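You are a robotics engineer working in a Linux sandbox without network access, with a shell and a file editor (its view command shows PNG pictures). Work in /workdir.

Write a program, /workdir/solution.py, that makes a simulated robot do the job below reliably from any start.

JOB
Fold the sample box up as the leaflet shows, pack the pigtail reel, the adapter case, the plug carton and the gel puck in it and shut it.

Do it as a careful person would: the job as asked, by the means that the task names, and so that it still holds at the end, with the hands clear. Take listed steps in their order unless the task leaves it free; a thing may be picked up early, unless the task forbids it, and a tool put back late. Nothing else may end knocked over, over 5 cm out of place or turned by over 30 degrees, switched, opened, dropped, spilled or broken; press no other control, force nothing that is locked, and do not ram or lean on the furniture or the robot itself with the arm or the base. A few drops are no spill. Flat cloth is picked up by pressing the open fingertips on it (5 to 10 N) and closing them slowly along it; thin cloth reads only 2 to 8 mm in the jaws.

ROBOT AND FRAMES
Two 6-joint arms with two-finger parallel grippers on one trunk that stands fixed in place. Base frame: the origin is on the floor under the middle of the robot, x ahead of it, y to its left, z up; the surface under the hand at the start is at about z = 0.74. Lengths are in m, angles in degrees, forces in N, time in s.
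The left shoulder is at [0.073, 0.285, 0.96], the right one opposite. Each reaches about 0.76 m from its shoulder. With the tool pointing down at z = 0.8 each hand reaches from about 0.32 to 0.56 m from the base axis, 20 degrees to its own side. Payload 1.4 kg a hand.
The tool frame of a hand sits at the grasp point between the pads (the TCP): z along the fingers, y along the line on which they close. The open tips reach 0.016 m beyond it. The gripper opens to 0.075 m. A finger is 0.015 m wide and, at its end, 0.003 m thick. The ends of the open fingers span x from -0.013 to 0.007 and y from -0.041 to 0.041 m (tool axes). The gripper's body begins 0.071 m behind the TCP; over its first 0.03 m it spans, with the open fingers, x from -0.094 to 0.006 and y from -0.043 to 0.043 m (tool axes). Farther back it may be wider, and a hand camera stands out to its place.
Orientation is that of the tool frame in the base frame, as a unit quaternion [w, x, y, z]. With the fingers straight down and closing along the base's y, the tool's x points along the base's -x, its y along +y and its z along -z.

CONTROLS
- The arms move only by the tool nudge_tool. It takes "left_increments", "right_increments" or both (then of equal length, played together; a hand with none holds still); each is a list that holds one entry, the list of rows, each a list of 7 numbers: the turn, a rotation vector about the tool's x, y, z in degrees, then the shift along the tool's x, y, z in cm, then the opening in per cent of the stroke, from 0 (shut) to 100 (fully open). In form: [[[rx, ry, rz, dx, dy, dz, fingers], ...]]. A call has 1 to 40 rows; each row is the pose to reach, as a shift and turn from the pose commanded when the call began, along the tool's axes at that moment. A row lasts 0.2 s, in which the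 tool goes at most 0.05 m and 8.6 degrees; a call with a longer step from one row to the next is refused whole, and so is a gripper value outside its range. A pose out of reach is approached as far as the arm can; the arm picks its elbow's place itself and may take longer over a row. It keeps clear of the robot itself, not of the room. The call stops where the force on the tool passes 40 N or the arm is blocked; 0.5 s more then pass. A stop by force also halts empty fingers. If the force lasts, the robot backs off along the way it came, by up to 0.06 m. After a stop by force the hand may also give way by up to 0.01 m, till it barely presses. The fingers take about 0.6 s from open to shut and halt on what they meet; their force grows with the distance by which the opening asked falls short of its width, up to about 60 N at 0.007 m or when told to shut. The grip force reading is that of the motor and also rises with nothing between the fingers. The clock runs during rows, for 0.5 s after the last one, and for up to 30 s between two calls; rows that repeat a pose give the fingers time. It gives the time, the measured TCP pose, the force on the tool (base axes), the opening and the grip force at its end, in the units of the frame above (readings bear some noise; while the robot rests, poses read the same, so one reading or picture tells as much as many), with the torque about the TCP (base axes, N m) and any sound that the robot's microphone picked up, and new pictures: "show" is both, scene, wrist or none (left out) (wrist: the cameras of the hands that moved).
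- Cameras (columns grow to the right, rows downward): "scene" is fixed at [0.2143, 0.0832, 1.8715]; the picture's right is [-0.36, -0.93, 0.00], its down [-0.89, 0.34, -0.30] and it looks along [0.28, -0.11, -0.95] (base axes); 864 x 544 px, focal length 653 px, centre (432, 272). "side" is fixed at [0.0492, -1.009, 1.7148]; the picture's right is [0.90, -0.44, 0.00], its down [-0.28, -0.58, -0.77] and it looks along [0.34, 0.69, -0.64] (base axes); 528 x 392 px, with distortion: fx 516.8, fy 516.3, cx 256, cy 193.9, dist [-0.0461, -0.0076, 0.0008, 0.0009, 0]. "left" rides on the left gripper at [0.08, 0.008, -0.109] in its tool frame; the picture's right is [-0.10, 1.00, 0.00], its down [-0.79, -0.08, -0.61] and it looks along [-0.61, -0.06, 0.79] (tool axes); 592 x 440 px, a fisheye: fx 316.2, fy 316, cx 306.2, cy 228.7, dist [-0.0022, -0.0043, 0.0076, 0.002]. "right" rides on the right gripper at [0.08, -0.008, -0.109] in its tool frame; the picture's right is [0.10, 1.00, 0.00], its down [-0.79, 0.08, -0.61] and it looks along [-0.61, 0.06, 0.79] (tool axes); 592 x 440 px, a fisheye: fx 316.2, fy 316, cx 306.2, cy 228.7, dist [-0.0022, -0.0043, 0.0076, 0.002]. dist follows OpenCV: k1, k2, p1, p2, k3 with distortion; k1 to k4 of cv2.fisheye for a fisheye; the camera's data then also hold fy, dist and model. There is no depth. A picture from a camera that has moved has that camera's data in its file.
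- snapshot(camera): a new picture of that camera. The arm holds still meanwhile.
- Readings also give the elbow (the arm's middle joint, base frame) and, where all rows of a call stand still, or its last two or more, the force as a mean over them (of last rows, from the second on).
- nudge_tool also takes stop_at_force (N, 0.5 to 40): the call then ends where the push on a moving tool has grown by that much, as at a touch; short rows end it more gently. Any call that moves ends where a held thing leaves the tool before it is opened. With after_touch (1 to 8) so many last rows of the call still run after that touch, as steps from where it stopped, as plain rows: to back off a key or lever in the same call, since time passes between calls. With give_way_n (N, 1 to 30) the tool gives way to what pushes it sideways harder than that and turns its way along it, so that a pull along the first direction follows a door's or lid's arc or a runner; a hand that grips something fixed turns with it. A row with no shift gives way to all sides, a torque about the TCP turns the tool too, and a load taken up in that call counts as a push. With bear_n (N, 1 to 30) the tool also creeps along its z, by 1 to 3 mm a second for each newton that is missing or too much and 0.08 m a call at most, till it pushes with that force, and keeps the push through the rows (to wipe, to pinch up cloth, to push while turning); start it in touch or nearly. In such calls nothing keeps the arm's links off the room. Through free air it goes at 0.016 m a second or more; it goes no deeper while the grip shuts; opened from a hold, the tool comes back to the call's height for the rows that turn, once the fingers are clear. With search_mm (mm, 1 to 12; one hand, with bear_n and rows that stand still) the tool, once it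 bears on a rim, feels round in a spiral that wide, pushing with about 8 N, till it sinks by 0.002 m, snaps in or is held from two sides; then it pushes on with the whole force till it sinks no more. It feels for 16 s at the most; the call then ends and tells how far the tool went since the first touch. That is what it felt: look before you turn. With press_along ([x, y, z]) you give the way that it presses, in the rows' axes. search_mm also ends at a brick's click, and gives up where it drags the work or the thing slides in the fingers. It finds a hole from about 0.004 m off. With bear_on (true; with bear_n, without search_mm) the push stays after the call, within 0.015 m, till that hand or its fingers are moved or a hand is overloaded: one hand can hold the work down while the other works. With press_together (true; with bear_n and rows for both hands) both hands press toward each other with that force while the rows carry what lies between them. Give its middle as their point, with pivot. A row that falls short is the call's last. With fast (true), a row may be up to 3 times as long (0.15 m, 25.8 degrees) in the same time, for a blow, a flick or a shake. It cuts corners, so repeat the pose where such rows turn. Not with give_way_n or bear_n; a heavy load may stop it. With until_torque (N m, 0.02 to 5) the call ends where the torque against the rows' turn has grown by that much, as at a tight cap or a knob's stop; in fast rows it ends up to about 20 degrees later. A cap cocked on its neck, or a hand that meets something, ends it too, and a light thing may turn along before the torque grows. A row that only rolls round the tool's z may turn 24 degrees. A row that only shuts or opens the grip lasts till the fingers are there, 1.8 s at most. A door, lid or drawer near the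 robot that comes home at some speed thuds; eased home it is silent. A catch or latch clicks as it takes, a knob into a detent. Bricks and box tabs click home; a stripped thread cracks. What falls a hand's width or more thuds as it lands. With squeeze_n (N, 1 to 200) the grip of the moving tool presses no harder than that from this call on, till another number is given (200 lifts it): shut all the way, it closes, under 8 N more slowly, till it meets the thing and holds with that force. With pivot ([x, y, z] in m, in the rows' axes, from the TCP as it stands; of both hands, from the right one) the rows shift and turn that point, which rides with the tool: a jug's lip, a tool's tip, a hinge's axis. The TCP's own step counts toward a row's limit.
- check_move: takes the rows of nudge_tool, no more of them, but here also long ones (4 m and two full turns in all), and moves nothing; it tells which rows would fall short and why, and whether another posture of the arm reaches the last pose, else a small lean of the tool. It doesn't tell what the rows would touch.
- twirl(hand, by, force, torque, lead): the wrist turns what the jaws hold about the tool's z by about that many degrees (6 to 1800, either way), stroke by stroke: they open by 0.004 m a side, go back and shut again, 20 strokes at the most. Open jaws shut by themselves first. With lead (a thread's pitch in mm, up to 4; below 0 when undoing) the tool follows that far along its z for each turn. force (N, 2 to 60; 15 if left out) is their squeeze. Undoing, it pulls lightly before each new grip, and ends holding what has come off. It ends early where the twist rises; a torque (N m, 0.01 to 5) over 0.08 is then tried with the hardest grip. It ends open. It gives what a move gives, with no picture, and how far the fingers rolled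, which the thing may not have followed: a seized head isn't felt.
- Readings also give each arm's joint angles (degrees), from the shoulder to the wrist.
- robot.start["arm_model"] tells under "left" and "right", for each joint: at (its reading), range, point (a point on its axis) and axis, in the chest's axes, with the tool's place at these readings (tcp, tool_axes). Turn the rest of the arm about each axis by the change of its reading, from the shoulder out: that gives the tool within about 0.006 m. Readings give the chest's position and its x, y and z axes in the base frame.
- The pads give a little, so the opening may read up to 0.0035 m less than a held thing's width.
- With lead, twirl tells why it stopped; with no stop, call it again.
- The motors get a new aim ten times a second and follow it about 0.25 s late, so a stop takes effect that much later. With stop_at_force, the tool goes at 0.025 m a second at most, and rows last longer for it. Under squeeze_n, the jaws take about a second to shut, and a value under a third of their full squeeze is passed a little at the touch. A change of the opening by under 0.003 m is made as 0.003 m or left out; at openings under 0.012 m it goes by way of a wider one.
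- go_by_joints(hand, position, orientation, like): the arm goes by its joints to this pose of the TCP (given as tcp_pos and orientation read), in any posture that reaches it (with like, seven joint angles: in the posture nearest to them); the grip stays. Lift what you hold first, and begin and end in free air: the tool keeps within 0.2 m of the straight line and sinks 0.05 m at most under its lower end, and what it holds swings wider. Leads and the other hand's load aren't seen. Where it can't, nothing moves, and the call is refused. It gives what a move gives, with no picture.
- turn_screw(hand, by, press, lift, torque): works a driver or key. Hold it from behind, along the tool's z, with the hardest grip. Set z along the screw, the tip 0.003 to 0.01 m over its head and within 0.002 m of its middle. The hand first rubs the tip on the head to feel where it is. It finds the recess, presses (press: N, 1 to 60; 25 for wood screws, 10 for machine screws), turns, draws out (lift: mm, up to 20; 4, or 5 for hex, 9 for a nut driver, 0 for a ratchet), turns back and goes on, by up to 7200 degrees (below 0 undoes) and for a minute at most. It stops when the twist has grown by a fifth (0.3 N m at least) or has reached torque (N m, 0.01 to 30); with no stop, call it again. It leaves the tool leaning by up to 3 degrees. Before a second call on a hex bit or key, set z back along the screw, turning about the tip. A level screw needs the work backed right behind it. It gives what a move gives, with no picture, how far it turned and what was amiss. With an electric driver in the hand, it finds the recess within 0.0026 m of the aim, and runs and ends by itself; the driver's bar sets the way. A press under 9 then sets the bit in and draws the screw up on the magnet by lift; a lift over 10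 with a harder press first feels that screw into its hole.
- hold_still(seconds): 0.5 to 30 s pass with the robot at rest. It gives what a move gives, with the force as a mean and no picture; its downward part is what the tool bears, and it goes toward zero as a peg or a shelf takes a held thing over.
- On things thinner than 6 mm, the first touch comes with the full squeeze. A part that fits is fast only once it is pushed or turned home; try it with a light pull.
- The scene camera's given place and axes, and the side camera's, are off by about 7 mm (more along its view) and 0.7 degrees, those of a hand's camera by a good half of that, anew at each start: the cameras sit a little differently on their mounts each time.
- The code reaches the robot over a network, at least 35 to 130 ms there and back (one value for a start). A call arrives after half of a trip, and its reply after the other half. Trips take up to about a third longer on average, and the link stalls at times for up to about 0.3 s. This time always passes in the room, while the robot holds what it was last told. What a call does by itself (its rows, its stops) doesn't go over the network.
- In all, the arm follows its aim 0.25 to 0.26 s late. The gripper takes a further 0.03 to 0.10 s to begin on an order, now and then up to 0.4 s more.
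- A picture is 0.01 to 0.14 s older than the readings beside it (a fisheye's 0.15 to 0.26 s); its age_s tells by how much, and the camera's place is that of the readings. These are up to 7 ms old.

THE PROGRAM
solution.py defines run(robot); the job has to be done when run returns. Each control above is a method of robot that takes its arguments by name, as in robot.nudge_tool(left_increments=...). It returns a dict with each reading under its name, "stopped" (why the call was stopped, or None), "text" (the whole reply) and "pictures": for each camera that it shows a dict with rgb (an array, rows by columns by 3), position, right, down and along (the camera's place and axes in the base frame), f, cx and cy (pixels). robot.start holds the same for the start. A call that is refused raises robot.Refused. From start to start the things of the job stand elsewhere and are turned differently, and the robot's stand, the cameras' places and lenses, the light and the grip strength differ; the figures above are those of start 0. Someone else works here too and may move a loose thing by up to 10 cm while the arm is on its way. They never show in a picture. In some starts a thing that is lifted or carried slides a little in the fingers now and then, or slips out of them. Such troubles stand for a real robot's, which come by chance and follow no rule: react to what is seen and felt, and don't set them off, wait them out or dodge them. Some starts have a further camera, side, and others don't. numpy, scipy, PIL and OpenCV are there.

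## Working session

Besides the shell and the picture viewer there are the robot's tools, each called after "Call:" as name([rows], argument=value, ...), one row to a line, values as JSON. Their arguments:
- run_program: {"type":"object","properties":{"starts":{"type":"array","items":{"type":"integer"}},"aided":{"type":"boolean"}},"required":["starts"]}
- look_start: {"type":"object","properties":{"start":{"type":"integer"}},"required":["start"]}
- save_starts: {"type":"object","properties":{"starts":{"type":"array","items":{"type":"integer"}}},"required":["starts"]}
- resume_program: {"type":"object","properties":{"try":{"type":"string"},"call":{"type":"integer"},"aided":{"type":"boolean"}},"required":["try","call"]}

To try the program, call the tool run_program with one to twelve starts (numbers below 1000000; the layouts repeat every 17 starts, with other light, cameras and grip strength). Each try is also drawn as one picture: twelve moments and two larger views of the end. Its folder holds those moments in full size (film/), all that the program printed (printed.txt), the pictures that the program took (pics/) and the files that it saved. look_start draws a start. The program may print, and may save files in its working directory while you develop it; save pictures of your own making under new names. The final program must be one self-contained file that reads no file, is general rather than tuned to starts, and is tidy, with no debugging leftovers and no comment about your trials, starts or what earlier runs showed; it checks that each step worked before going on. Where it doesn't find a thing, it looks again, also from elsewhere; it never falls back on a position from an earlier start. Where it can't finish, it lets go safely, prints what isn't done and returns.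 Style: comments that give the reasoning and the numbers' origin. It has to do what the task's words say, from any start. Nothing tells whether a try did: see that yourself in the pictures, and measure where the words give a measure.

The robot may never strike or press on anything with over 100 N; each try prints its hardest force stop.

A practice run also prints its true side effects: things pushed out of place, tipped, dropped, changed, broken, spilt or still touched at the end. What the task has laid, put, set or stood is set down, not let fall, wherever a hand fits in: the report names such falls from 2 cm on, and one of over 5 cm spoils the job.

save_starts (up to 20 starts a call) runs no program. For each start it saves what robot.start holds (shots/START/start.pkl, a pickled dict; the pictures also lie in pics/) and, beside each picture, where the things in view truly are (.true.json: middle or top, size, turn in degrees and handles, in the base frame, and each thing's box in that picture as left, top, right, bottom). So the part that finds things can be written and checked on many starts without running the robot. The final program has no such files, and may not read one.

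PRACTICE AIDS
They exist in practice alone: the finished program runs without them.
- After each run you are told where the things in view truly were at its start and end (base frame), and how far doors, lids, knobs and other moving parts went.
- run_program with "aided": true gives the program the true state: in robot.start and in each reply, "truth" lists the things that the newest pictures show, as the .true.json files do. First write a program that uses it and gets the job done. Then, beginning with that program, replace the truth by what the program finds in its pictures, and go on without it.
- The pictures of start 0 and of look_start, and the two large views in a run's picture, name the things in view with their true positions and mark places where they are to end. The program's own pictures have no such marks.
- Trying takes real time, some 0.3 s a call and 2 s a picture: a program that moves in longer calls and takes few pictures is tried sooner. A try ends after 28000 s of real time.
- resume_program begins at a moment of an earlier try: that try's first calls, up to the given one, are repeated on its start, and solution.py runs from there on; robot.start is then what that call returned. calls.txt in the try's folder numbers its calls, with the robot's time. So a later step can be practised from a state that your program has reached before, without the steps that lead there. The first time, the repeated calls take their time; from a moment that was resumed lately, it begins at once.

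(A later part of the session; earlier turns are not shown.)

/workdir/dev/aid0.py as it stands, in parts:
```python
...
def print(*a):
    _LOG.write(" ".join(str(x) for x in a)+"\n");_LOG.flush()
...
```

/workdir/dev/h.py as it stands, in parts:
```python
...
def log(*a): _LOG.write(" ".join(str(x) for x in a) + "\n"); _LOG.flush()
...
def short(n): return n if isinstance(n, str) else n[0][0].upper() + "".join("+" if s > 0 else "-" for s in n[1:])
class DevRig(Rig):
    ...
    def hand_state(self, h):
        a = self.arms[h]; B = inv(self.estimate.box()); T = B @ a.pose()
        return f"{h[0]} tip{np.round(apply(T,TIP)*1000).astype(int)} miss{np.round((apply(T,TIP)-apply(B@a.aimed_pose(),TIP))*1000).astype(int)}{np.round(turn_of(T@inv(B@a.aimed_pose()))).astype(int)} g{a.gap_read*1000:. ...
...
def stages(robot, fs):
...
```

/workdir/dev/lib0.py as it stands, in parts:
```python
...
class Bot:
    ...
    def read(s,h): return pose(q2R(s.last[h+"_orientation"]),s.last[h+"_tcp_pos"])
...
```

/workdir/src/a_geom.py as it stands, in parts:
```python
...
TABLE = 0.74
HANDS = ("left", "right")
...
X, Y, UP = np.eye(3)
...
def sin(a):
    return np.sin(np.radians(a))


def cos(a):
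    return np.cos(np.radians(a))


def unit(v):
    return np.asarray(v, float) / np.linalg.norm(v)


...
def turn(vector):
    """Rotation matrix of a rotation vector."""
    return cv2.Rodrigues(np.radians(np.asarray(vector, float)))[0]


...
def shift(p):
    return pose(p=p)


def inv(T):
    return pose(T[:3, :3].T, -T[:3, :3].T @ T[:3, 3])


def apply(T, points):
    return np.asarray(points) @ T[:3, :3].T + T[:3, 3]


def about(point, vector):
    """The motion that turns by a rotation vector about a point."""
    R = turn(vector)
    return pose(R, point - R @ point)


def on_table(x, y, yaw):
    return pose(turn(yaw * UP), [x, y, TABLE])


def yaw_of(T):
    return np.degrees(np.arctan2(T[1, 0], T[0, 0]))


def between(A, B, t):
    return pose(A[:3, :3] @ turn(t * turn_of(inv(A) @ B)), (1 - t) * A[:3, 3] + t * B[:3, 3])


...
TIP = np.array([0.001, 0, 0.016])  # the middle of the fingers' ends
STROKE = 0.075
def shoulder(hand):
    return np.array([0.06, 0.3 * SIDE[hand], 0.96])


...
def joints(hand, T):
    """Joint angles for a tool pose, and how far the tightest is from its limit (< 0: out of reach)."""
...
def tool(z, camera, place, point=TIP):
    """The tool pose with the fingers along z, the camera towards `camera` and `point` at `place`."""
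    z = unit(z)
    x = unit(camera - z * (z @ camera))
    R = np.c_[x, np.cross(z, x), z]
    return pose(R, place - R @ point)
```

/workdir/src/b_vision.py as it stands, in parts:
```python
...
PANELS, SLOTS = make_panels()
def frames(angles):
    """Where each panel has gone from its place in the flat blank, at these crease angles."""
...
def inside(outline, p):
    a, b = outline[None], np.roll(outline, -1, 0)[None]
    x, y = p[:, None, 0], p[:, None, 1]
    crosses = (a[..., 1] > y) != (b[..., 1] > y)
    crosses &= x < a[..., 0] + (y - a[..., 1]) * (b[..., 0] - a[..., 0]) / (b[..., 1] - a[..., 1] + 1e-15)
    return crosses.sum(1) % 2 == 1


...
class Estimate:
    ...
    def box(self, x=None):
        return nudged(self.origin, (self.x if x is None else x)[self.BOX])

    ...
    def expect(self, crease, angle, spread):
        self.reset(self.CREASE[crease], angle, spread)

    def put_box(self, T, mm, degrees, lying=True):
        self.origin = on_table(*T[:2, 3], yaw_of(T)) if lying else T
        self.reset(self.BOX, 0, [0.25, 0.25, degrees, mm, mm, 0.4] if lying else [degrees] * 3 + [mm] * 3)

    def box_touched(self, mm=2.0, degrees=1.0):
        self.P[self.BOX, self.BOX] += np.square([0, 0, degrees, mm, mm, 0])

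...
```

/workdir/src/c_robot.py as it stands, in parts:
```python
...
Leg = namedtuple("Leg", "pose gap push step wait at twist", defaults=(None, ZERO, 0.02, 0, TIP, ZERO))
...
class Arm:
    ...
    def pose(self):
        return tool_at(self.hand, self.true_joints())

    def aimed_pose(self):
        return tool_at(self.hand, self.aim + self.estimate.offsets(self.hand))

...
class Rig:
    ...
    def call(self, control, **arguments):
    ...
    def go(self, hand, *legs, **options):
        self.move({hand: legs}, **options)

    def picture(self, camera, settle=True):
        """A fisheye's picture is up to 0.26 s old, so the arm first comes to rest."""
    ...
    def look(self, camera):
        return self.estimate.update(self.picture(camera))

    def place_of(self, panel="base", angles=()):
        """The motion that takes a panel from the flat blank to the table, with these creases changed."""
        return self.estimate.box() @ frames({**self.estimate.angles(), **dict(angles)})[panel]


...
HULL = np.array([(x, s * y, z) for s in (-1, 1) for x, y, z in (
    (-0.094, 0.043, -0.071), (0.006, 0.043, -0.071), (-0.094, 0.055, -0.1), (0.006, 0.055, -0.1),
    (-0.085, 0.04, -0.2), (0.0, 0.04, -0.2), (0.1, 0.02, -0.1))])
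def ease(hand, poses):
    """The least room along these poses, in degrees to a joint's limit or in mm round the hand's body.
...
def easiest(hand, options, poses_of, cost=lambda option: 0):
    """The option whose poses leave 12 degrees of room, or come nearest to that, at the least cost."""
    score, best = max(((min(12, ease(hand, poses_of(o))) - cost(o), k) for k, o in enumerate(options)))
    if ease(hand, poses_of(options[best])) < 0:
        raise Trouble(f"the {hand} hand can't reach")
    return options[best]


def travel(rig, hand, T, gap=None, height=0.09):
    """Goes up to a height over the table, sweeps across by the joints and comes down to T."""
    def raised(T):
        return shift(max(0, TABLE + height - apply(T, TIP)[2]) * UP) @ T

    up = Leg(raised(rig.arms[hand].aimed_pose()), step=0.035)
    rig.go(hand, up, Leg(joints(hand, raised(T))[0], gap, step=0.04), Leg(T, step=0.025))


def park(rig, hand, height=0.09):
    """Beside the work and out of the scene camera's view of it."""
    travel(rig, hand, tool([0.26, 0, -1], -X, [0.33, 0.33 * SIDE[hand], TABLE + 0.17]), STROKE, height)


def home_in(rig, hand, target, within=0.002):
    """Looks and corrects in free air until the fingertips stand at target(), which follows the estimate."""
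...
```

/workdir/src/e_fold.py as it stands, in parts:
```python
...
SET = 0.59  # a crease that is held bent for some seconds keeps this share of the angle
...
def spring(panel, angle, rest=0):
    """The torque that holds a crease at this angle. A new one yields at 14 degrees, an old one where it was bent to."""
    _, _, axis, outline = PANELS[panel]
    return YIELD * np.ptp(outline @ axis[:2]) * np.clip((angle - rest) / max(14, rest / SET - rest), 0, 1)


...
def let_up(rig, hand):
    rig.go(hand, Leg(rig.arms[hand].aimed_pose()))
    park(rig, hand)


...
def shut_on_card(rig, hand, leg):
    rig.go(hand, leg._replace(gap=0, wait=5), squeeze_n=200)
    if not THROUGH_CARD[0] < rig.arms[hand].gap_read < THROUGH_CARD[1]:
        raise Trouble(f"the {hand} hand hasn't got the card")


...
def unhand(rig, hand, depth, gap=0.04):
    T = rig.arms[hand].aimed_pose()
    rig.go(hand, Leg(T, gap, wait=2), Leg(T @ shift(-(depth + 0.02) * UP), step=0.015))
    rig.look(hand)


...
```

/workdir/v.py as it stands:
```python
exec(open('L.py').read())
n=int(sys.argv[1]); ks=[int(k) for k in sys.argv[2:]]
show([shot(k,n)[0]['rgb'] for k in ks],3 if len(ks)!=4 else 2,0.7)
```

View /workdir/pics/leaf.png

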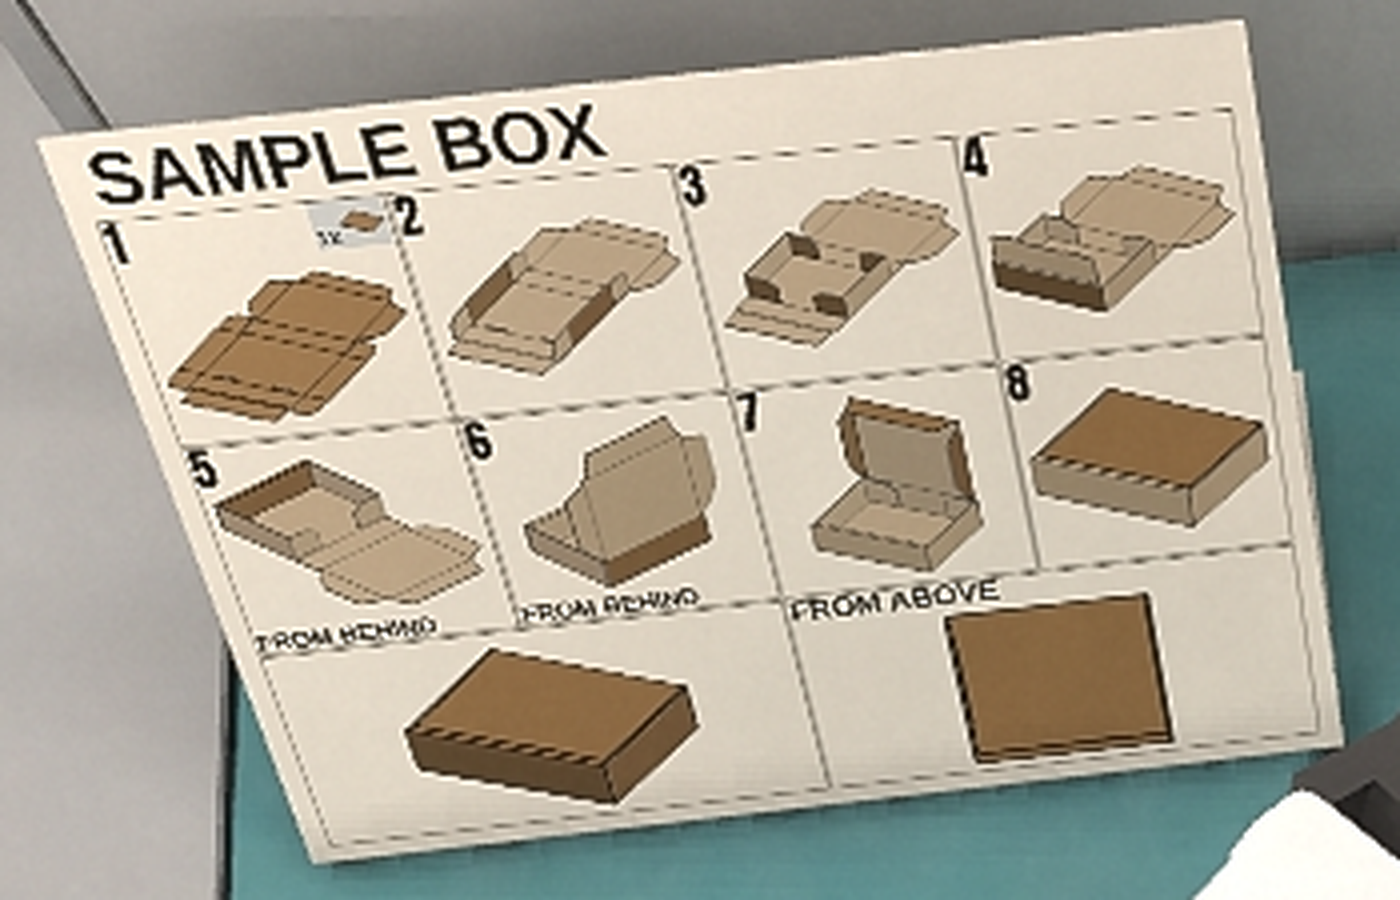

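```bash
cd /workdir; python3 v.py 42 376 388 400; cat runs/042_start8/log.txt | cut -c1-220; grep -v " look " runs/040_start8/log.txt | cut -c1-220;  grep -v " look " runs/038_start8/log.txt | cut -c1-220
```

```text
up l tip[  2 -73  29] miss[ 2  0 -3][1 0 0] g30.0/0 F[ 1 -1 -1] [89.7, 69.8, 108.1, 88.3, 89.6] [0.391, 0.028, 0.741]
light l tip[  3 -73  30] miss[ 3  0 -2][1 0 0] g9.0/15 F[1 0 0] [90.0, 69.0, 110.6, 88.2, 89.6] [0.391, 0.028, 0.742]
10 l tip[  2 -73  28] miss[ 2  0 -2][1 0 0] g9.0/12 F[ 0  0 10] [89.9, 70.0, 109.7, 88.3, 89.6] [0.391, 0.028, 0.741]
[383] !! None ['heard: click, click']
16 l tip[  3 -73  25] miss[ 3  0 -3][0 0 0] g9.5/14 F[ 0  1 16] [89.6, 81.0, 99.4, 88.7, 89.6] [0.391, 0.028, 0.741]
22 l tip[  3 -73   2] miss[  3   0 -24][0 0 0] g9.2/11 F[ 0  0 11] [89.5, 82.4, 98.1, 88.7, 89.6] [0.391, 0.028, 0.741]
('n', 7) l tip[  4 -74   4] miss[  4  -1 -20][0 0 0] g9.2/10 F[1 0 2] [89.5, 82.4, 98.1, 88.7, 89.6] [0.391, 0.028, 0.741]
('n', 5) l tip[  4 -74   4] miss[  4  -1 -20][0 0 0] g9.2/10 F[1 0 1] [89.5, 82.4, 98.1, 88.7, 89.6] [0.391, 0.028, 0.741]
('n', 3) l tip[  3 -73   4] miss[  3   0 -20][0 0 0] g9.2/7 F[1 0 3] [89.5, 82.4, 98.1, 88.7, 89.6] [0.391, 0.028, 0.741]
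open l tip[  9 -76   6] miss[  9  -3 -18][ 0 -2  0] g30.2/0 F[ 1  0 -2] [89.4, 81.6, 97.4, 88.7, 89.6] [0.391, 0.028, 0.741]
=== mark click call 401 t=570
[(56, 75), (56, 75), (55, 56), (45, 54), (33, 49), (23, 44), (13, 40), (4, 33), (-2, 26)]
0 l tip[  0 -71  61] miss[ 0  2 -1][0 0 0] g74.8/1 F[-1 -1 -2] [66, 54, 1, 78, 81, 83, 84] [0.39, 0.029, 0.741] 0
1 l tip[  3 -55  56] miss[ 2  1 -2][0 0 0] g74.8/2 F[ 1 -4  1] [91, 50, 1, 78, 81, 102, 98] [0.39, 0.029, 0.741] 0
2 l tip[  3 -60  46] miss[ 3  2 -3][-1  0  0] g56.7/1 F[ 2 -3  1] [92, 52, 1, 78, 81, 103, 99] [0.39, 0.029, 0.741] 0
3 l tip[  2 -58  42] miss[ 2  1 -2][ 0  0 -1] g53.8/1 F[ 1 -2  1] [92, 59, 8, 80, 83, 106, 100] [0.39, 0.029, 0.741] 0
4 l tip[  1 -58  36] miss[ 1 -1 -1][0 0 0] g49.8/0 F[ 2 -1  3] [91, 74, 10, 86, 86, 108, 100] [0.39, 0.028, 0.741] 0
5 l tip[  1 -57  28] miss[ 1  1 -3][1 0 0] g46.0/0 F[ 0 -2  7] [91, 88, 13, 92, 90, 107, 100] [0.39, 0.028, 0.741] 0
[344] !! stopped in row 4 (left hand): the held thing left the tool; the commanded pose is now the measured one ['stopped in row 4 (left hand): the held thing left the tool; the commanded pose is now the measured one']
6 l tip[  1 -57  31] miss[1 1 7][0 0 0] g40.1/1 F[ 3 -5 13] [91, 86, 19, 92, 90, 104, 98] [0.39, 0.028, 0.741] 0
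7 l tip[  2 -60  17] miss[ 2  1 -1][0 0 0] g31.9/3 F[ 1 -3  6] [91, 98, 41, 90, 90, 91, 91] [0.39, 0.028, 0.741] 0
[351] !! stopped in row 3 (left hand): the held thing left the tool; the commanded pose is now the measured one ['stopped in row 3 (left hand): the held thing left the tool; the commanded pose is now the measured one']
8 l tip[  2 -62  15] miss[2 3 0][1 0 0] g25.8/5 F[ 2 -6  3] [90, 98, 53, 90, 90, 90, 90] [0.39, 0.028, 0.741] 0
(2, 40) l tip[  1 -67  16] miss[1 2 0][1 0 0] g17.2/33 F[ 0 -4  0] [88, 85, 79, 89, 89, 90, 90] [0.391, 0.028, 0.742] 0
(6, 40) l tip[  1 -69  16] miss[1 3 0][1 0 0] g12.2/32 F[-2 -2  2] [89, 72, 102, 88, 88, 90, 90] [0.391, 0.028, 0.741] 0
(6, 200) l tip[  1 -70  16] miss[1 3 0][1 0 0] g10.5/61 F[-4  3  1] [90, 70, 108, 88, 88, 90, 90] [0.391, 0.028, 0.741] 0
(-2, 30) l tip[  1 -71  16] miss[1 2 0][1 0 0] g8.8/26 F[ 0 -4  2] [90, 72, 108, 88, 88, 90, 90] [0.391, 0.028, 0.741] 0
(0, 10) l tip[  1 -71  16] miss[1 2 0][1 0 0] g9.0/14 F[-1 -1  1] [90, 72, 108, 88, 88, 90, 90] [0.391, 0.028, 0.741] 0
let go l tip[  0 -71  16] miss[0 2 1][1 0 0] g30.0/0 F[-2  0  0] [90, 70, 108, 88, 88, 90, 90] [0.391, 0.028, 0.741] 0
=== mark roll call 373 t=541
lean [-0.259  0.966  0.   ] [ 0.966  0.259 -0.   ]
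depth [ 0.002 -0.122  0.   ]
(10, 20) l tip[   2 -108   33] miss[ 2  0 -1][ 0 -1  0] g2.7/26 F[-1  0  6] [48, 14, 3, 78, 78, 82, 82] [0.395, 0.031, 0.742] 0
(30, 45) l tip[   2 -107   34] miss[2 1 0][0 0 0] g2.7/27 F[0 0 8] [48, 40, 3, 78, 78, 82, 82] [0.395, 0.031, 0.742] 0
(60, 75, 92) l tip[   1 -108   32] miss[ 1  0 -2][ 0 -1  0] g2.5/26 F[ 0 -2  6] [37, 95, 4, 78, 78, 82, 82] [0.393, 0.029, 0.742] 0
back l tip[   4 -111   32] miss[ 4 -3 -2][-1 -1  0] g2.5/25 F[-1  1  0] [37, 61, 1, 78, 78, 82, 82] [0.389, 0.029, 0.742] 0
[318] held: r tip[ 4 63 -2] miss[ 4  3 -6][1 0 0] g0.0/43 F[ 3 -1 23] box 0.390 0.029 0 y180 t0 e[-4 -1  0]-1 S-=81/77
=== mark curl call 319 t=490
(60, 56, 0.075, 0.011, (3, 2)) l tip[  0 -70  62] miss[0 3 0][0 0 0] g74.8/1 F[-2 -2 -3] [68, 54, 1, 78, 81, 83, 85] [0.39, 0.029, 0.741] 0
(90, 56, 0.075, 0.02, (7, -1)) l tip[  1 -55  57] miss[ 1  1 -1][0 0 0] g74.8/1 F[ 0 -6  1] [92, 50, 1, 78, 81, 102, 99] [0.39, 0.029, 0.741] 0
(90, 54, 0.056, 0.022, (6, -1)) l tip[  3 -60  45] miss[ 2  1 -2][0 0 0] g55.9/2 F[ 2 -3  1] [92, 52, 2, 78, 81, 103, 99] [0.39, 0.029, 0.741] 0
(90, 46, 0.05, 0.024, (4, -5)) l tip[  2 -60  40] miss[ 1  1 -1][ 0  0 -1] g49.1/2 F[ 1 -2  3] [91, 63, 7, 81, 84, 106, 100] [0.39, 0.028, 0.741] 0
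(90, 38, 0.044, 0.025, (3, -7)) l tip[  1 -61  33] miss[ 1 -1 -2][-1  0  0] g45.1/0 F[ 1 -1  3] [91, 79, 9, 87, 87, 108, 100] [0.39, 0.028, 0.741] 0
[341] !! stopped in row 4 (left hand): the held thing left the tool; the commanded pose is now the measured one ['stopped in row 4 (left hand): the held thing left the tool; the commanded pose is now the measured one']
(90, 28, 0.036, 0.026, (2, -7)) l tip[  1 -62  32] miss[1 0 3][ 1 -1  0] g34.7/1 F[ 1 -4  9] [91, 91, 10, 92, 90, 105, 97] [0.39, 0.028, 0.741] 0
(90, 18, 0.027, 0.027, (2, -7)) l tip[  1 -63  33] miss[1 3 9][ 1 -1  0] g30.0/21 F[ 2 -5 12] [91, 89, 17, 92, 90, 103, 96] [0.39, 0.028, 0.741] 0
(90, 10, 0.019, 0.028, (2, -6)) l tip[  1 -64  34] miss[ 1  5 13][ 1 -1  0] g26.5/19 F[ 2 -3 13] [91, 86, 29, 92, 89, 100, 94] [0.39, 0.028, 0.741] 0
(90, 3, 0.0, 0.028, (2, -4)) l tip[  1 -70  30] miss[ 1  8 11][2 0 0] g14.5/22 F[ 2 -3 10] [90, 98, 57, 90, 90, 90, 91] [0.39, 0.028, 0.741] 0
(90, 3, 0.0, 0.028, (2, -4)) l tip[  1 -70  30] miss[ 1  8 11][2 0 0] g14.1/60 F[ 2 -4 10] [90, 98, 58, 90, 90, 90, 90] [0.39, 0.028, 0.741] 0
held l tip[  1 -71  30] miss[ 1  7 11][2 0 0] g13.9/60 F[ 2 -5 10] [89, 98, 59, 90, 90, 90, 90] [0.391, 0.028, 0.741] 0
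let go l tip[  3 -79  64] miss[ 3 -1 -5][-1  0  0] g29.8/0 F[0 1 0] [58, 62, 34, 80, 80, 82, 82] [0.39, 0.029, 0.741] 0
=== mark roll call 363 t=534
```

View /workdir/runs/042_start8/film/11_571s.png

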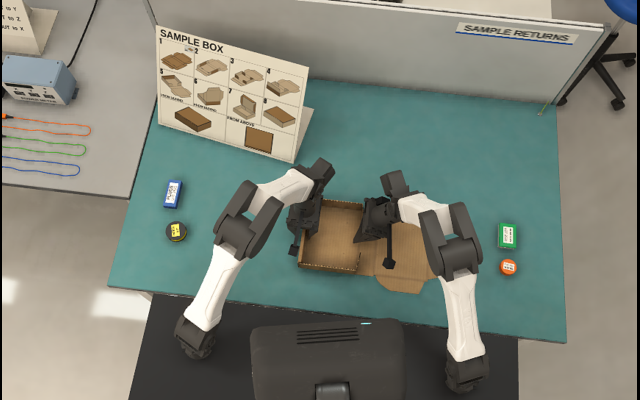

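```bash
cd /workdir; cat > G.py <<'EOF'
exec(open('L.py').read())
def grip_points(gap=0.003):
    P=[]
    for z in np.arange(16,-72,-4.):
        t=np.interp(-z,[-16,13,56,68],[2.75,6.8,23.5,23.5]); x0=max(-94,-5-(15.3-z)*0.85)
        for x in np.linspace(x0,6,6):
            for s in (-1,1):
                for y in (0,t): P.append((x,s*(gap*500+y),z))
    n=len(P)
    for z in (-71,-85,-100):
        for x in np.linspace(-94,6,8):
            for y in np.linspace(-43,43,7): P.append((x,y,z))
    for x in np.linspace(10,100,7):
        for y in (-20,0,20):
            for z in (-92,-125):
                if x>60 or z<-100: P.append((x,y,z))
    return np.array(P)/1000
def clear(T,B,A,skip=(),gap=0.003):
    """least distance (mm) from the gripper's points to the panels"""
    P=apply(T,grip_points(gap)); best=(1e9,None)
    for name,F in frames(A).items():
        if name in skip: continue
        p=apply(inv(B@F),P); o=PANELS[name][3]; a,b=o[None],np.roll(o,-1,0)[None]
        t=np.clip(((p[:,None,:2]-a)*(b-a)).sum(2)/((b-a)**2).sum(2),0,1)
        d=np.linalg.norm(p[:,None,:2]-a-t[...,None]*(b-a),axis=2).min(1)*~inside(o,p[:,:2])
        d=np.hypot(d,p[:,2]-.0015).min()*1000-1.5
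        if d<best[0]: best=(d,name)
    return best
TRAY={"front":90,"top":82,"inner":98,**{("side",s):89 for s in(-1,1)},**{("ear",s,-1):90 for s in(-1,1)},**{("ear",s,1):82 for s in(-1,1)}}
EOF
cat > t.py <<'EOF'
exec(open('G.py').read())
F=frames(TRAY)
print("B: tray up by right hand")
for y in (0.03,0,-0.03):
  B=on_table(.39,y,180)
  for lean in range(-40,41,10):
    for flip in (-1,1):
        z=turn(lean*Y)@-UP; T=tool(z,flip*np.cross(Y,z),np.array([0,-.073,.02]))
        e=[ease("right",[B@about(PANELS["back"][1],-a*X)@T]) for a in (0,30,60,93)]
        if min(e)>0: print(y,lean,flip,np.round(e))
print("wings")
for yaw in (110,125,140,155,170,180):
  for (x,y) in ((.39,.03),(.44,.03),(.44,-.04),(.48,0)):
    B=on_table(x,y,yaw); out=[]
    for s in (-1,1):
        best=[]
        for lam in (0,15,30,45,60):
            for flip in (-1,1):
                z=-Y*cos(lam)-s*X*sin(lam); G=tool(z,-flip*s*X,np.array([s*.112,.231,.0015]))
                e=min(ease("right",[B@frames({**TRAY,"back":54,("wing",s):a})["wing",s]@G]) for a in (0,40,80,120,158))
                best.append((round(e),lam,flip))
        out.append([b for b in sorted(best)[::-1] if b[0]>0][:4])
    print(yaw,x,y,out)
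B=np.eye(4)
for lam in (0,15,30,45,60):
  for flip in (-1,1):
    s=1;z=-Y*cos(lam)-s*X*sin(lam); G=tool(z,-flip*s*X,np.array([s*.112,.231,.0015]))
    print(lam,flip,[ (lambda c:(round(c[0]),c[1]))(clear(frames(A)["wing",s]@G,B,A,[("wing",s)])) for A in [{**TRAY,"back":54,("wing",-1):92,("wing",s):a} for a in (120,140,150,158)]])
EOF
python3 t.py
```

```text
B: tray up by right hand
wings
110 0.39 0.03 [[(13, 30, 1), (12, 0, 1), (10, 45, 1), (10, 15, 1)], [(13, 15, 1), (2, 0, 1)]]
110 0.44 0.03 [[(24, 30, 1), (19, 15, 1), (19, 0, 1), (8, 45, 1)], [(20, 15, 1), (11, 0, 1)]]
110 0.44 -0.04 [[(29, 30, 1), (21, 15, 1), (17, 45, 1), (16, 0, 1)], [(24, 15, 1), (18, 0, 1)]]
110 0.48 0 [[(30, 30, 1), (27, 15, 1), (24, 0, 1), (8, 45, 1)], [(24, 15, 1), (20, 0, 1), (5, 30, 1)]]
125 0.39 0.03 [[(33, 30, 1), (27, 15, 1), (20, 0, 1), (15, 45, 1)], [(26, 0, 1), (24, 15, 1)]]
125 0.44 0.03 [[(38, 15, 1), (30, 0, 1), (29, 30, 1), (8, 45, 1)], [(33, 0, 1), (24, 15, 1)]]
125 0.44 -0.04 [[(30, 30, 1), (29, 15, 1), (24, 0, 1), (9, 45, 1)], [(24, 15, 1), (23, 0, 1)]]
125 0.48 0 [[(41, 15, 1), (34, 0, 1), (26, 30, 1), (2, 45, 1)], [(34, 0, 1), (24, 15, 1)]]
140 0.39 0.03 [[(30, 15, 1), (26, 0, 1), (25, 30, 1), (3, 45, 1)], [(24, 15, 1), (24, 0, 1)]]
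140 0.44 0.03 [[(37, 15, 1), (29, 0, 1), (17, 30, 1)], [(27, 0, 1), (24, 15, 1)]]
140 0.44 -0.04 [[(27, 15, 1), (16, 0, 1), (13, 30, 1)], [(19, 15, 1), (15, 0, 1)]]
140 0.48 0 [[(30, 15, 1), (22, 0, 1), (7, 30, 1)], [(25, 0, 1), (24, 15, 1)]]
155 0.39 0.03 [[(20, 15, 1), (10, 0, 1), (6, 30, 1)], [(15, 15, 1), (13, 0, 1)]]
155 0.44 0.03 [[(16, 15, 1), (6, 0, 1)], [(16, 15, 1), (14, 0, 1)]]
155 0.44 -0.04 [[(4, 15, 1)], [(6, 15, 1)]]
155 0.48 0 [[(9, 15, 1)], [(14, 15, 1), (2, 30, 1), (2, 0, 1)]]
170 0.39 0.03 [[], [(3, 15, 1)]]
170 0.44 0.03 [[], []]
170 0.44 -0.04 [[], []]
170 0.48 0 [[], []]
180 0.39 0.03 [[], []]
180 0.44 0.03 [[], []]
180 0.44 -0.04 [[], []]
180 0.48 0 [[], []]
0 -1 [(-1, 'flap'), (-1, 'lid'), (-1, 'lid'), (-1, 'lid')]
0 1 [(4, 'flap'), (-1, 'flap'), (-1, 'flap'), (-1, 'lid')]
15 -1 [(-1, 'flap'), (-1, 'lid'), (-1, 'flap'), (-1, 'flap')]
15 1 [(14, 'lid'), (4, 'flap'), (-1, 'flap'), (-1, 'flap')]
30 -1 [(-1, 'flap'), (-1, 'flap'), (-1, 'flap'), (-1, 'flap')]
30 1 [(14, 'lid'), (9, 'lid'), (0, 'flap'), (-1, 'flap')]
45 -1 [(13, 'flap'), (3, 'flap'), (-1, 'flap'), (-1, 'flap')]
45 1 [(15, 'lid'), (9, 'lid'), (3, 'flap'), (0, 'flap')]
60 -1 [(16, 'lid'), (10, 'lid'), (5, 'flap'), (-1, 'flap')]
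60 1 [(16, 'lid'), (10, 'lid'), (6, 'lid'), (-1, 'flap')]
```

```bash
cd /workdir; cat > t.py <<'EOF'
exec(open('G.py').read())
for hand in HANDS:
 for yaw in (125,140,160,180,200):
  for x,y in ((.39,.03),(.39,-.05),(.44,-.05),(.44,.03)):
    B=on_table(x,y,yaw); out=[]
    for lean in range(-60,61,10):
     for flip in (-1,1):
        z=turn(lean*Y)@-UP; T=tool(z,flip*np.cross(Y,z),np.array([0,-.073,.025]))
        e=[ease(hand,[B@about(PANELS["back"][1],-a*X)@T]) for a in range(0,101,10)]
        n=next((i for i,v in enumerate(e) if v<2),11)
        out.append((10*(n-1),lean,flip))
    print(hand,yaw,x,y,sorted(out)[::-1][:3])
EOF
python3 t.py
```

```text
left 125 0.39 0.03 [(80, 50, -1), (80, 40, -1), (80, 30, -1)]
left 125 0.39 -0.05 [(80, 50, -1), (80, 40, -1), (80, 30, -1)]
left 125 0.44 -0.05 [(80, 50, -1), (80, 40, -1), (80, 30, -1)]
left 125 0.44 0.03 [(80, 50, -1), (80, 40, -1), (80, 30, -1)]
left 140 0.39 0.03 [(80, 50, -1), (80, 40, -1), (80, 30, -1)]
left 140 0.39 -0.05 [(80, 50, -1), (80, 40, -1), (70, 30, -1)]
left 140 0.44 -0.05 [(80, 50, -1), (80, 40, -1), (70, 30, -1)]
left 140 0.44 0.03 [(80, 50, -1), (80, 40, -1), (80, 30, -1)]
left 160 0.39 0.03 [(80, 50, -1), (70, 40, -1), (60, 30, -1)]
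left 160 0.39 -0.05 [(70, 50, -1), (50, 40, -1), (40, 30, -1)]
left 160 0.44 -0.05 [(70, 50, -1), (50, 40, -1), (40, 30, -1)]
left 160 0.44 0.03 [(80, 50, -1), (70, 40, -1), (60, 30, -1)]
left 180 0.39 0.03 [(50, 50, -1), (50, 40, -1), (40, 30, -1)]
left 180 0.39 -0.05 [(40, 50, -1), (30, 40, -1), (30, 30, -1)]
left 180 0.44 -0.05 [(40, 50, -1), (30, 40, -1), (30, 30, -1)]
left 180 0.44 0.03 [(60, 50, -1), (50, 40, -1), (40, 30, -1)]
left 200 0.39 0.03 [(40, 40, 1), (30, 50, -1), (30, 40, -1)]
left 200 0.39 -0.05 [(30, 40, 1), (20, 50, -1), (20, 40, -1)]
left 200 0.44 -0.05 [(30, 50, 1), (30, 40, 1), (20, 50, -1)]
left 200 0.44 0.03 [(30, 50, -1), (30, 40, -1), (30, 30, -1)]
right 125 0.39 0.03 [(-10, 60, 1), (-10, 60, -1), (-10, 50, 1)]
right 125 0.39 -0.05 [(80, 40, -1), (80, 30, 1), (80, -30, -1)]
right 125 0.44 -0.05 [(70, 10, -1), (70, -10, 1), (-10, 60, 1)]
right 125 0.44 0.03 [(-10, 60, 1), (-10, 60, -1), (-10, 50, 1)]
right 140 0.39 0.03 [(-10, 60, 1), (-10, 60, -1), (-10, 50, 1)]
right 140 0.39 -0.05 [(80, -10, -1), (80, -20, -1), (70, 50, 1)]
right 140 0.44 -0.05 [(80, 50, 1), (70, 50, -1), (70, 40, 1)]
right 140 0.44 0.03 [(-10, 60, 1), (-10, 60, -1), (-10, 50, 1)]
right 160 0.39 0.03 [(70, 50, 1), (70, 50, -1), (70, 40, 1)]
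right 160 0.39 -0.05 [(80, 10, -1), (80, 0, -1), (80, -10, -1)]
right 160 0.44 -0.05 [(80, 20, -1), (80, 10, -1), (70, 50, 1)]
right 160 0.44 0.03 [(70, 50, 1), (70, 50, -1), (70, 40, 1)]
right 180 0.39 0.03 [(80, 30, -1), (80, 20, -1), (80, 10, -1)]
right 180 0.39 -0.05 [(80, 30, -1), (80, 20, -1), (80, 10, -1)]
right 180 0.44 -0.05 [(80, 40, -1), (80, 30, -1), (80, 20, -1)]
right 180 0.44 0.03 [(80, 40, -1), (80, 30, -1), (80, 20, -1)]
right 200 0.39 0.03 [(90, 20, -1), (80, 50, -1), (80, 40, -1)]
right 200 0.39 -0.05 [(80, 50, -1), (80, 40, -1), (80, 30, -1)]
right 200 0.44 -0.05 [(90, 40, -1), (80, 50, -1), (80, 30, -1)]
right 200 0.44 0.03 [(90, 40, -1), (90, 30, -1), (90, 20, -1)]
```

```bash
cd /workdir; cat > t.py <<'EOF'
exec(open('G.py').read())
def det(hand,T):
    x,_,z=apply(T,HULL).T; q,m=joints(hand,T); return np.round(q).astype(int),round(m),round(1000*(z.min()-TABLE)),round(1000*np.maximum(x-.17,z-.865).min())
for hand,yaw,x,y,lean,flip in (("left",140,.44,.03,50,-1),("left",125,.46,.03,40,-1),("right",180,.39,.03,20,-1),("right",180,.42,-.02,20,-1)):
    B=on_table(x,y,yaw); z=turn(lean*Y)@-UP; T=tool(z,flip*np.cross(Y,z),np.array([0,-.073,.025])); print(hand,yaw,(B@T)[:3,2],(B@T)[:3,0])
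    for a in (0,45,80,90,95): print("  ",a,det(hand,B@about(PANELS["back"][1],-a*X)@T))
EOF
python3 t.py
```

```text
left 140 [ 0.587 -0.492 -0.643] [-0.492  0.413 -0.766]
   0 (array([ 23,  36, 124, -28,  77, -11]), 51, 24, 165)
   45 (array([ 49,  24, 128, -28, 125, -32]), 47, 109, 70)
   80 (array([ 68,  42, 120, -56, 156, -67]), 22, 111, 13)
   90 (array([ 71,  53, 115, -78, 161, -90]), 10, 96, -10)
   95 (array([  73,   60,  111,  -91,  162, -104]), -3, 81, -16)
left 125 [ 0.369 -0.527 -0.766] [-0.439  0.628 -0.643]
   0 (array([ 21,  44,  98,   3,  69, -27]), 67, 50, 238)
   45 (array([ 45,  25, 122, -20, 115, -40]), 53, 128, 102)
   80 (array([ 65,  39, 127, -61, 149, -71]), 27, 114, 17)
   90 (array([ 70,  50, 124, -84, 155, -90]), 4, 96, -14)
   95 (array([  71,   57,  121,  -97,  156, -102]), -9, 81, -22)
right 180 [ 0.342 -0.    -0.94 ] [-0.94   0.    -0.342]
   0 (array([ 52,  60,  59,  48, 106,  51]), 40, 100, 87)
   45 (array([ 34,  23, 119,  -6,  69,  51]), 56, 150, 87)
   80 (array([ 13,  32, 141, -67,  35,  73]), 21, 117, 87)
   90 (array([  8,  46, 141, -98,  28,  90]), -10, 96, 87)
   95 (array([   6,   55,  138, -114,   26,  101]), -26, 81, 87)
right 180 [ 0.342 -0.    -0.94 ] [-0.94   0.    -0.342]
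   0 (array([ 46,  55,  70,  42, 104,  44]), 46, 100, 117)
   45 (array([ 25,  23, 117,  -2,  63,  44]), 58, 150, 117)
   80 (array([  4,  33, 135, -56,  26,  66]), 24, 117, 117)
   90 (array([ -1,  48, 134, -92,  19,  90]), -4, 96, 117)
   95 (array([  -3,   57,  130, -113,   17,  107]), -25, 81, 117)
```

```bash
cd /workdir; cat > dev/f3.py <<'EOF'
def note(rig, hand, m, C=("back", "lid", "flap", ("wing", 1), ("wing", -1), ("ear", 1, 1), ("ear", -1, 1))):
    rig.call("hold_still", seconds=.5); rig.picture(hand, False); log(f"[{rig.n}]", m, rig.hand_state(hand), " ".join(f"{short(c)}={rig.true.get(c, np.nan):.0f}" for c in C), rig.tbox["centre"], rig.tbox["yaw"], rig.tbox["tilt"])
WALL = np.array([0, -0.073, 0.022])
def take_wall(rig, hand, places):
    def grip(o):
        z = turn(o[0] * Y) @ -UP
        return tool(z, o[1] * np.cross(Y, z), WALL)
    G = grip(easiest(hand, [(a, f) for a in range(-40, 41, 5) for f in (-1, 1)], lambda o: [B @ grip(o) for B in places], lambda o: abs(o[0]) / 8))
    def above(): return rig.estimate.box() @ G @ shift(-0.04 * UP)
    travel(rig, hand, above(), 0.05)
    home_in(rig, hand, above, 0.004)
    T = rig.estimate.box() @ G
    rig.go(hand, Leg(T, step=0.012), Leg(T, 0, wait=6), squeeze_n=200)
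    log("wall grip", G[:3, 2], G[:3, 0], rig.arms[hand].gap_read)
    return G
def follow_box(rig, hand, G):
    T = rig.arms[hand].pose(); B = on_table(0, 0, yaw_of(T @ inv(G)))
    rig.estimate.put_box(shift(apply(T, TIP) - apply(B @ G, TIP)) @ B, 5, 3)
def s_back(rig):
    E = rig.estimate
    for c, a in {"front": 89.5, "top": 82, "inner": 98, ("side", 1): 89, ("side", -1): 89, ("ear", 1, -1): 90, ("ear", -1, -1): 90}.items(): E.expect(c, a, 1)
    park(rig, "left"); let_up(rig, "right"); rig.look("scene")
    hand, top, pivot = "right", 86, PANELS["back"][1]
    def tipped(a): return E.box() @ about(pivot, -a * X)
    G = take_wall(rig, hand, [tipped(a) for a in (0, 45, top)])
    def leg(a, torque):
        T, axis, push = tipped(a) @ G, -E.box()[:3, 0], -(1 + torque / 0.1) * UP
        return Leg(T, push=push, twist=(torque - np.cross(apply(T, TIP) - apply(E.box(), pivot), push) @ axis) * axis)
    rig.go(hand, *[leg(a, spring("back", a)) for a in np.linspace(5, top, 16)]); note(rig, hand, "up")
    rig.call("hold_still", seconds=4)
    rig.go(hand, *[leg(a, spring("back", a, SET * top)) for a in np.linspace(top, 0, 16)]); note(rig, hand, "down")
    follow_box(rig, hand, G); E.expect("back", SET * top, 6); E.expect("lid", 0, 3); E.expect("flap", 0, 3)
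    unhand(rig, hand, 0.025, 0.03)
    travel(rig, hand, tool([0.26, 0, -1], -X, [0.33, -0.33, TABLE + 0.24]), STROKE, 0.24); rig.look("right"); rig.look("scene")
def s_hold(rig):
    E = rig.estimate; goal = on_table(.44, .03, 125)
    G = rig.G = take_wall(rig, "left", [between(E.box(), goal, t) for t in (0, .5, 1)] + [on_table(.44, .05, 190)])
    start = E.box()
    rig.go("left", *[Leg(between(start, goal, t) @ G) for t in np.linspace(0, 1, 8)], Leg(goal @ G, push=-10 * UP))
    follow_box(rig, "left", G); rig.look("left"); rig.look("right"); rig.look("scene")
def s_wing(s):
    def f(rig):
        E, hand, wing, top = rig.estimate, "right", ("wing", s), 150
        def grip(lam): return tool(-Y * cos(lam) - s * X * sin(lam), -s * X, np.array([s * .116, .231, .0015]))
        lam = easiest(hand, range(10, 36, 5), lambda l: [rig.place_of(wing, {wing: a}) @ grip(l) for a in (0, 50, 100, top)], lambda l: -l / 4); G = grip(lam)
        def before(b=.03): return rig.place_of(wing) @ G @ shift(-b * UP)
        travel(rig, hand, before(.045), .04, .22); home_in(rig, hand, before, .002)
        rig.go(hand, Leg(before(0), step=.01)); shut_on_card(rig, hand, Leg(before(0))); note(rig, hand, ("pinched", lam))
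        def leg(a, torque):
            P = rig.place_of(wing, {wing: a}); return Leg(P @ G, twist=torque * P[:3, :3] @ PANELS[wing][2])
        for angles in ((10, 20, 40, 60, 80), (100, 120, 135), (142, top)):
            rig.go(hand, *[leg(a, spring(wing, a)) for a in angles]); note(rig, hand, angles[-1])
        rig.call("hold_still", seconds=4)
        rig.go(hand, *[leg(a, spring(wing, a, SET * top)) for a in np.linspace(top, SET * top, 6)])
        E.expect(wing, SET * top, 5); E.expect("back", E.angles()["back"], 3); E.expect("lid", 0, 3); E.box_touched()
        unhand(rig, hand, .025, .03); note(rig, hand, "off")
    return f
def run(robot): stages(robot, [("click", None), ("back", s_back), ("hold", s_hold), ("wing1", s_wing(1)), ("wing2", s_wing(-1))])
EOF
./mk f3; echo "042_start8 click" > resume.txt
```

```text
(no output)
```

Call:
resume_program(try="042_start8", call=401, aided=true)

```text
start 8: the program ran to its end; ended at 606 s after 21 calls; force stops 0; side effects: none; picture: runs/044_start8/film.png
truly, at the start (base frame, m): sample box middle [0.405, -0.031, 0.741], turned -89.0 degrees; pigtail reel middle [0.48, 0.312, 0.75], turned 4.0 degrees; sample box inside top [0.406, -0.031, 0.743], turned -89.0 degrees; adapter case middle [0.579, -0.227, 0.75], turned -121.0 degrees; plug carton middle [0.269, 0.209, 0.749], turned -17.0 degrees; gel puck middle [0.45, -0.275, 0.749], turned 174.0 degrees; sample box left front ear middle [0.302, 0.082, 0.741], turned to -0.0 degrees (shut 90.0, open 0.0); sample box left side middle [0.403, 0.083, 0.741], turned to 0.0 degrees (shut 90.0, open 0.0); sample box front wall middle [0.305, -0.032, 0.741], turned to -0.0 degrees (shut 90.0, open 0.0); sample box wall top middle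 [0.279, -0.032, 0.741], turned to -0.0 degrees (shut 90.0, open 0.0); sample box inner wall middle [0.254, -0.032, 0.741], turned to 0.0 degrees (shut 90.0, open 0.0); sample box left back ear middle [0.502, 0.084, 0.741], turned to 0.0 degrees (shut 90.0, open 0.0); sample box back wall middle [0.504, -0.03, 0.741], turned to -0.0 degrees (shut 90.0, open 0.0); sample box right front ear middle [0.304, -0.146, 0.741], turned to -0.0 degrees (shut 90.0, open 0.0); sample box left lid wing middle [0.6, 0.076, 0.741], turned to 0.0 degrees (shut 90.0, open 0.0); sample box right side middle [0.406, -0.145, 0.741], turned to 0.0 degrees (shut 90.0, open 0.0)
truly, at the end (base frame, m): sample box middle [0.396, 0.027, 0.741], turned 180.0 degrees; pigtail reel middle [0.355, 0.446, 0.75], turned 17.0 degrees; sample box inside top [0.396, 0.026, 0.743], turned 180.0 degrees; adapter case middle [0.453, -0.444, 0.75], turned 179.0 degrees; plug carton middle [0.461, 0.48, 0.749], turned 0.0 degrees; gel puck middle [0.366, -0.446, 0.749], turned 83.0 degrees; sample box wall top middle [0.397, 0.101, 0.787], turned to 81.9 degrees (shut 90.0, open 0.0); sample box inner wall middle [0.397, 0.097, 0.765], turned to 97.0 degrees (shut 90.0, open 0.0); sample box front wall middle [0.397, 0.104, 0.764], turned to 89.4 degrees (shut 90.0, open 0.0); sample box right front ear middle [0.334, 0.101, 0.765], turned to 89.6 degrees (shut 90.0, open 0.0); sample box right side middle [0.304, 0.028, 0.764], turned to 88.9 degrees (shut 90.0, open 0.0); sample box left side middle [0.488, 0.027, 0.764], turned to 88.9 degrees (shut 90.0, open 0.0); sample box right back ear middle [0.329, -0.048, 0.764], turned to 84.0 degrees (shut 90.0, open 0.0); sample box left back ear middle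 [0.463, -0.049, 0.764], turned to 84.0 degrees (shut 90.0, open 0.0); sample box back wall middle [0.396, -0.067, 0.755], turned to 36.9 degrees (shut 90.0, open 0.0); sample box lid middle [0.395, -0.143, 0.811], turned to -0.1 degrees (shut 90.0, open 0.0)
truly, parts that move: sample box left front ear turns from 90 (shut) to 0 (open) degrees: -0 at the start, -0 to -0 on the way, -0 at the end; sample box left side turns from 90 (shut) to 0 (open) degrees: 0 at the start, 0 to 88.9 on the way, 88.9 at the end; sample box front wall turns from 90 (shut) to 0 (open) degrees: -0 at the start, -0 to 90.5 on the way, 89.4 at the end; sample box wall top turns from 90 (shut) to 0 (open) degrees: -0 at the start, -0 to 83 on the way, 81.9 at the end; sample box inner wall turns from 90 (shut) to 0 (open) degrees: 0 at the start, 0 to 110.7 on the way, 97 at the end; sample box left back ear turns from 90 (shut) to 0 (open) degrees: 0 at the start, 0 to 89 on the way, 84 at the end; sample box back wall turns from 90 (shut) to 0 (open) degrees: -0 at the start, -0.1 to 84 on the way, 36.9 at the end; sample box right front ear turns from 90 (shut) to 0 (open) degrees: -0 at the start, -0 to 90 on the way, 89.6 at the end
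```

```bash
cd /workdir; ./lg | cut -c1-240
```

```text
[405] look scene n320  box 0.391 0.028 1 y180 t0 e[-3 -2 -1]-1 front=89/90 top=82/82 inner=97/98 S+=89/89 E+-=90/90 E++=82/84 S-=89/89 E--=90/89 E-+=81/83
[408] look right n153 r tip[ 12 -75  62] miss[ 2 -3  3][0 0 1] g50.8/0 F[ 0 -1  1] box 0.391 0.028 1 y180 t0 e[-3 -2 -1]-1 S+=89/88
[411] look right n146 r tip[  7 -73  62] miss[0 0 0][0 0 0] g50.8/0 F[ 0 -1  1] box 0.391 0.028 1 y180 t0 e[-3 -2 -1]-1 
wall grip [-0.174  0.    -0.985] [ 0.985 -0.    -0.174] 0.0086
[415] up r tip[  2  90 151] miss[ 2  3 -2][1 0 1] g8.6/60 F[-2  2  6] back=84 lid=0 flap=0 W+=0 W-=0 E++=89 E-+=89 [0.392, -0.053, 0.818] -180.0 84
[419] down r tip[ -1 -75  19] miss[-1 -2 -3][-1  0  0] g8.6/60 F[2 3 0] back=37 lid=-0 flap=0 W+=0 W-=0 E++=84 E-+=84 [0.396, 0.027, 0.741] 180.0 0
[422] look right n183 r tip[ 13 -65  54] miss[ -1   6 -11][ 1 -1  0] g29.6/0 F[ 0  1 -1] box 0.396 0.027 0 y180 t0 e[-4  0  0]-1 back=37/37 E++=84/84 E-+=84/83
1403, in s_back
    travel(rig, hand, tool([0.26, 0, -1], -X, [0.33, -0.33, TABLE + 0.24]), STROKE, 0.24); rig.look("right"); rig.look("scene")
    ~~~~~~^^^^^^^^^^^^^^^^^^^^^^^^^^^^^^^^^^^^^^^^^^^^^^^^^^^^^^^^^^^^^^^^^^^^^^^^^^^^^^^
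  File "solution.py", line 789, in travel
    rig.go(hand, up, Leg(joints(hand, raised(T))[0], gap, step=0.04), Leg(T, step=0.025))
    ~~~~~~^^^^^^^^^^^^^^^^^^^^^^^^^^^^^^^^^^^^^^^^^^^^^^^^^^^^^^^^^^^^^^^^^^^^^^^^^^^^^^^
  File "solution.py", line 738, in go
    self.move({hand: legs}, **options)
    ~~~~~~~~~^^^^^^^^^^^^^^^^^^^^^^^^^
  File "solution.py", line 717, in move
    rows = {hand: self.arms[hand].rows(legs[hand]) for hand in legs}
                  ~~~~~~~~~~~~~~~~~~~~^^^^^^^^^^^^
  File "solution.py", line 668, in rows
    raise Trouble(f"a pose is out of the {self.hand} hand's reach")
<run_path>.Trouble: a pose is out of the right hand's reach
```

```bash
cd /workdir; python3 - <<'EOF'
s=open('src/c_robot.py').read()
old=s[s.index('def travel('):s.index('def park(')]
new='''def travel(rig, hand, T, gap=None, height=0.09):
    """Goes up to a height over the table, sweeps across by the joints and comes down to T."""
    def raised(T):
        """High up, the arm reaches only with the fingers pitched outward."""
        tip = apply(T, TIP)
        lift, across = shift(max(0, TABLE + height - tip[2]) * UP), unit(np.cross(tip - shoulder(hand), UP))
        options = [lift @ about(tip, pitch * across) @ T for pitch in (0, 6, -6, 12, -12, 18, 24, 30, 36)]
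        return max(options, key=lambda option: min(joints(hand, option)[1], joints(hand, T)[1], 6))

    up = Leg(raised(rig.arms[hand].aimed_pose()), step=0.035)
    rig.go(hand, up, Leg(joints(hand, raised(T))[0], gap, step=0.04), Leg(T, step=0.025))


'''
open('src/c_robot.py','w').write(s.replace(old,new))
EOF
sed -i 's/E.expect("back", SET \* top, 6)/E.expect("back", 40, 6)/; s/TABLE + 0.24\]), STROKE, 0.24/TABLE + 0.2]), STROKE, 0.2/' dev/f3.py; ./mk f3
```

```text
(no output)
```

Call:
resume_program(try="042_start8", call=401, aided=true)

```text
start 8: the program ran to its end; ended at 630 s after 43 calls; force stops 0; side effects: wb box front is still touched; wb box inner is still touched; picture: runs/045_start8/film.png
truly, at the start (base frame, m): sample box middle [0.405, -0.031, 0.741], turned -89.0 degrees; pigtail reel middle [0.48, 0.312, 0.75], turned 4.0 degrees; sample box inside top [0.406, -0.031, 0.743], turned -89.0 degrees; adapter case middle [0.579, -0.227, 0.75], turned -121.0 degrees; plug carton middle [0.269, 0.209, 0.749], turned -17.0 degrees; gel puck middle [0.45, -0.275, 0.749], turned 174.0 degrees; sample box left front ear middle [0.302, 0.082, 0.741], turned to -0.0 degrees (shut 90.0, open 0.0); sample box left side middle [0.403, 0.083, 0.741], turned to 0.0 degrees (shut 90.0, open 0.0); sample box front wall middle [0.305, -0.032, 0.741], turned to -0.0 degrees (shut 90.0, open 0.0); sample box wall top middle [0.279, -0.032, 0.741], turned to -0.0 degrees (shut 90.0, open 0.0); sample box inner wall middle [0.254, -0.032, 0.741], turned to 0.0 degrees (shut 90.0, open 0.0); sample box left back ear middle [0.502, 0.084, 0.741], turned to 0.0 degrees (shut 90.0, open 0.0); sample box back wall middle [0.504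, -0.03, 0.741], turned to -0.0 degrees (shut 90.0, open 0.0); sample box right front ear middle [0.304, -0.146, 0.741], turned to -0.0 degrees (shut 90.0, open 0.0); sample box left lid wing middle [0.6, 0.076, 0.741], turned to 0.0 degrees (shut 90.0, open 0.0); sample box right side middle [0.406, -0.145, 0.741], turned to 0.0 degrees (shut 90.0, open 0.0)
truly, at the end (base frame, m): sample box middle [0.439, 0.035, 0.742], turned 127.0 degrees; pigtail reel middle [0.355, 0.446, 0.75], turned 17.0 degrees; sample box inside top [0.437, 0.034, 0.744], turned 127.0 degrees; adapter case middle [0.453, -0.444, 0.75], turned 179.0 degrees; plug carton middle [0.461, 0.48, 0.749], turned 0.0 degrees; gel puck middle [0.366, -0.446, 0.749], turned 83.0 degrees; sample box inner wall middle [0.495, 0.078, 0.765], turned to 98.0 degrees (shut 90.0, open 0.0); sample box front wall middle [0.5, 0.082, 0.764], turned to 89.5 degrees (shut 90.0, open 0.0); sample box wall top middle [0.497, 0.08, 0.787], turned to 82.6 degrees (shut 90.0, open 0.0); sample box right front ear middle [0.459, 0.13, 0.765], turned to 89.6 degrees (shut 90.0, open 0.0); sample box left side middle [0.494, -0.038, 0.765], turned to 88.9 degrees (shut 90.0, open 0.0); sample box right side middle [0.383, 0.109, 0.765], turned to 88.9 degrees (shut 90.0, open 0.0); sample box left back ear middle [0.419, -0.064, 0.766], turned to 84.0 degrees (shut 90.0, open 0.0); sample box right back ear middle [0.338, 0.042, 0.766], turned to 84.0 degrees (shut 90.0, open 0.0); sample box back wall middle [0.363, -0.022, 0.757], turned to 36.7 degrees (shut 90.0, open 0.0); sample box left lid wing middle [0.365, -0.152, 0.815], turned to 0.3 degrees (shut 90.0, open 0.0)
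truly, parts that move: sample box left front ear turns from 90 (shut) to 0 (open) degrees: -0 at the start, -0 to -0 on the way, -0 at the end; sample box left side turns from 90 (shut) to 0 (open) degrees: 0 at the start, 0 to 88.9 on the way, 88.9 at the end; sample box front wall turns from 90 (shut) to 0 (open) degrees: -0 at the start, -0 to 90.5 on the way, 89.5 at the end; sample box wall top turns from 90 (shut) to 0 (open) degrees: -0 at the start, -0 to 82.8 on the way, 82.6 at the end; sample box inner wall turns from 90 (shut) to 0 (open) degrees: 0 at the start, 0 to 98.7 on the way, 98 at the end; sample box left back ear turns from 90 (shut) to 0 (open) degrees: 0 at the start, 0 to 89 on the way, 84 at the end; sample box back wall turns from 90 (shut) to 0 (open) degrees: -0 at the start, -0.1 to 83.9 on the way, 36.7 at the end; sample box right front ear turns from 90 (shut) to 0 (open) degrees: -0 at the start, -0 to 90 on the way, 89.6 at the end
```

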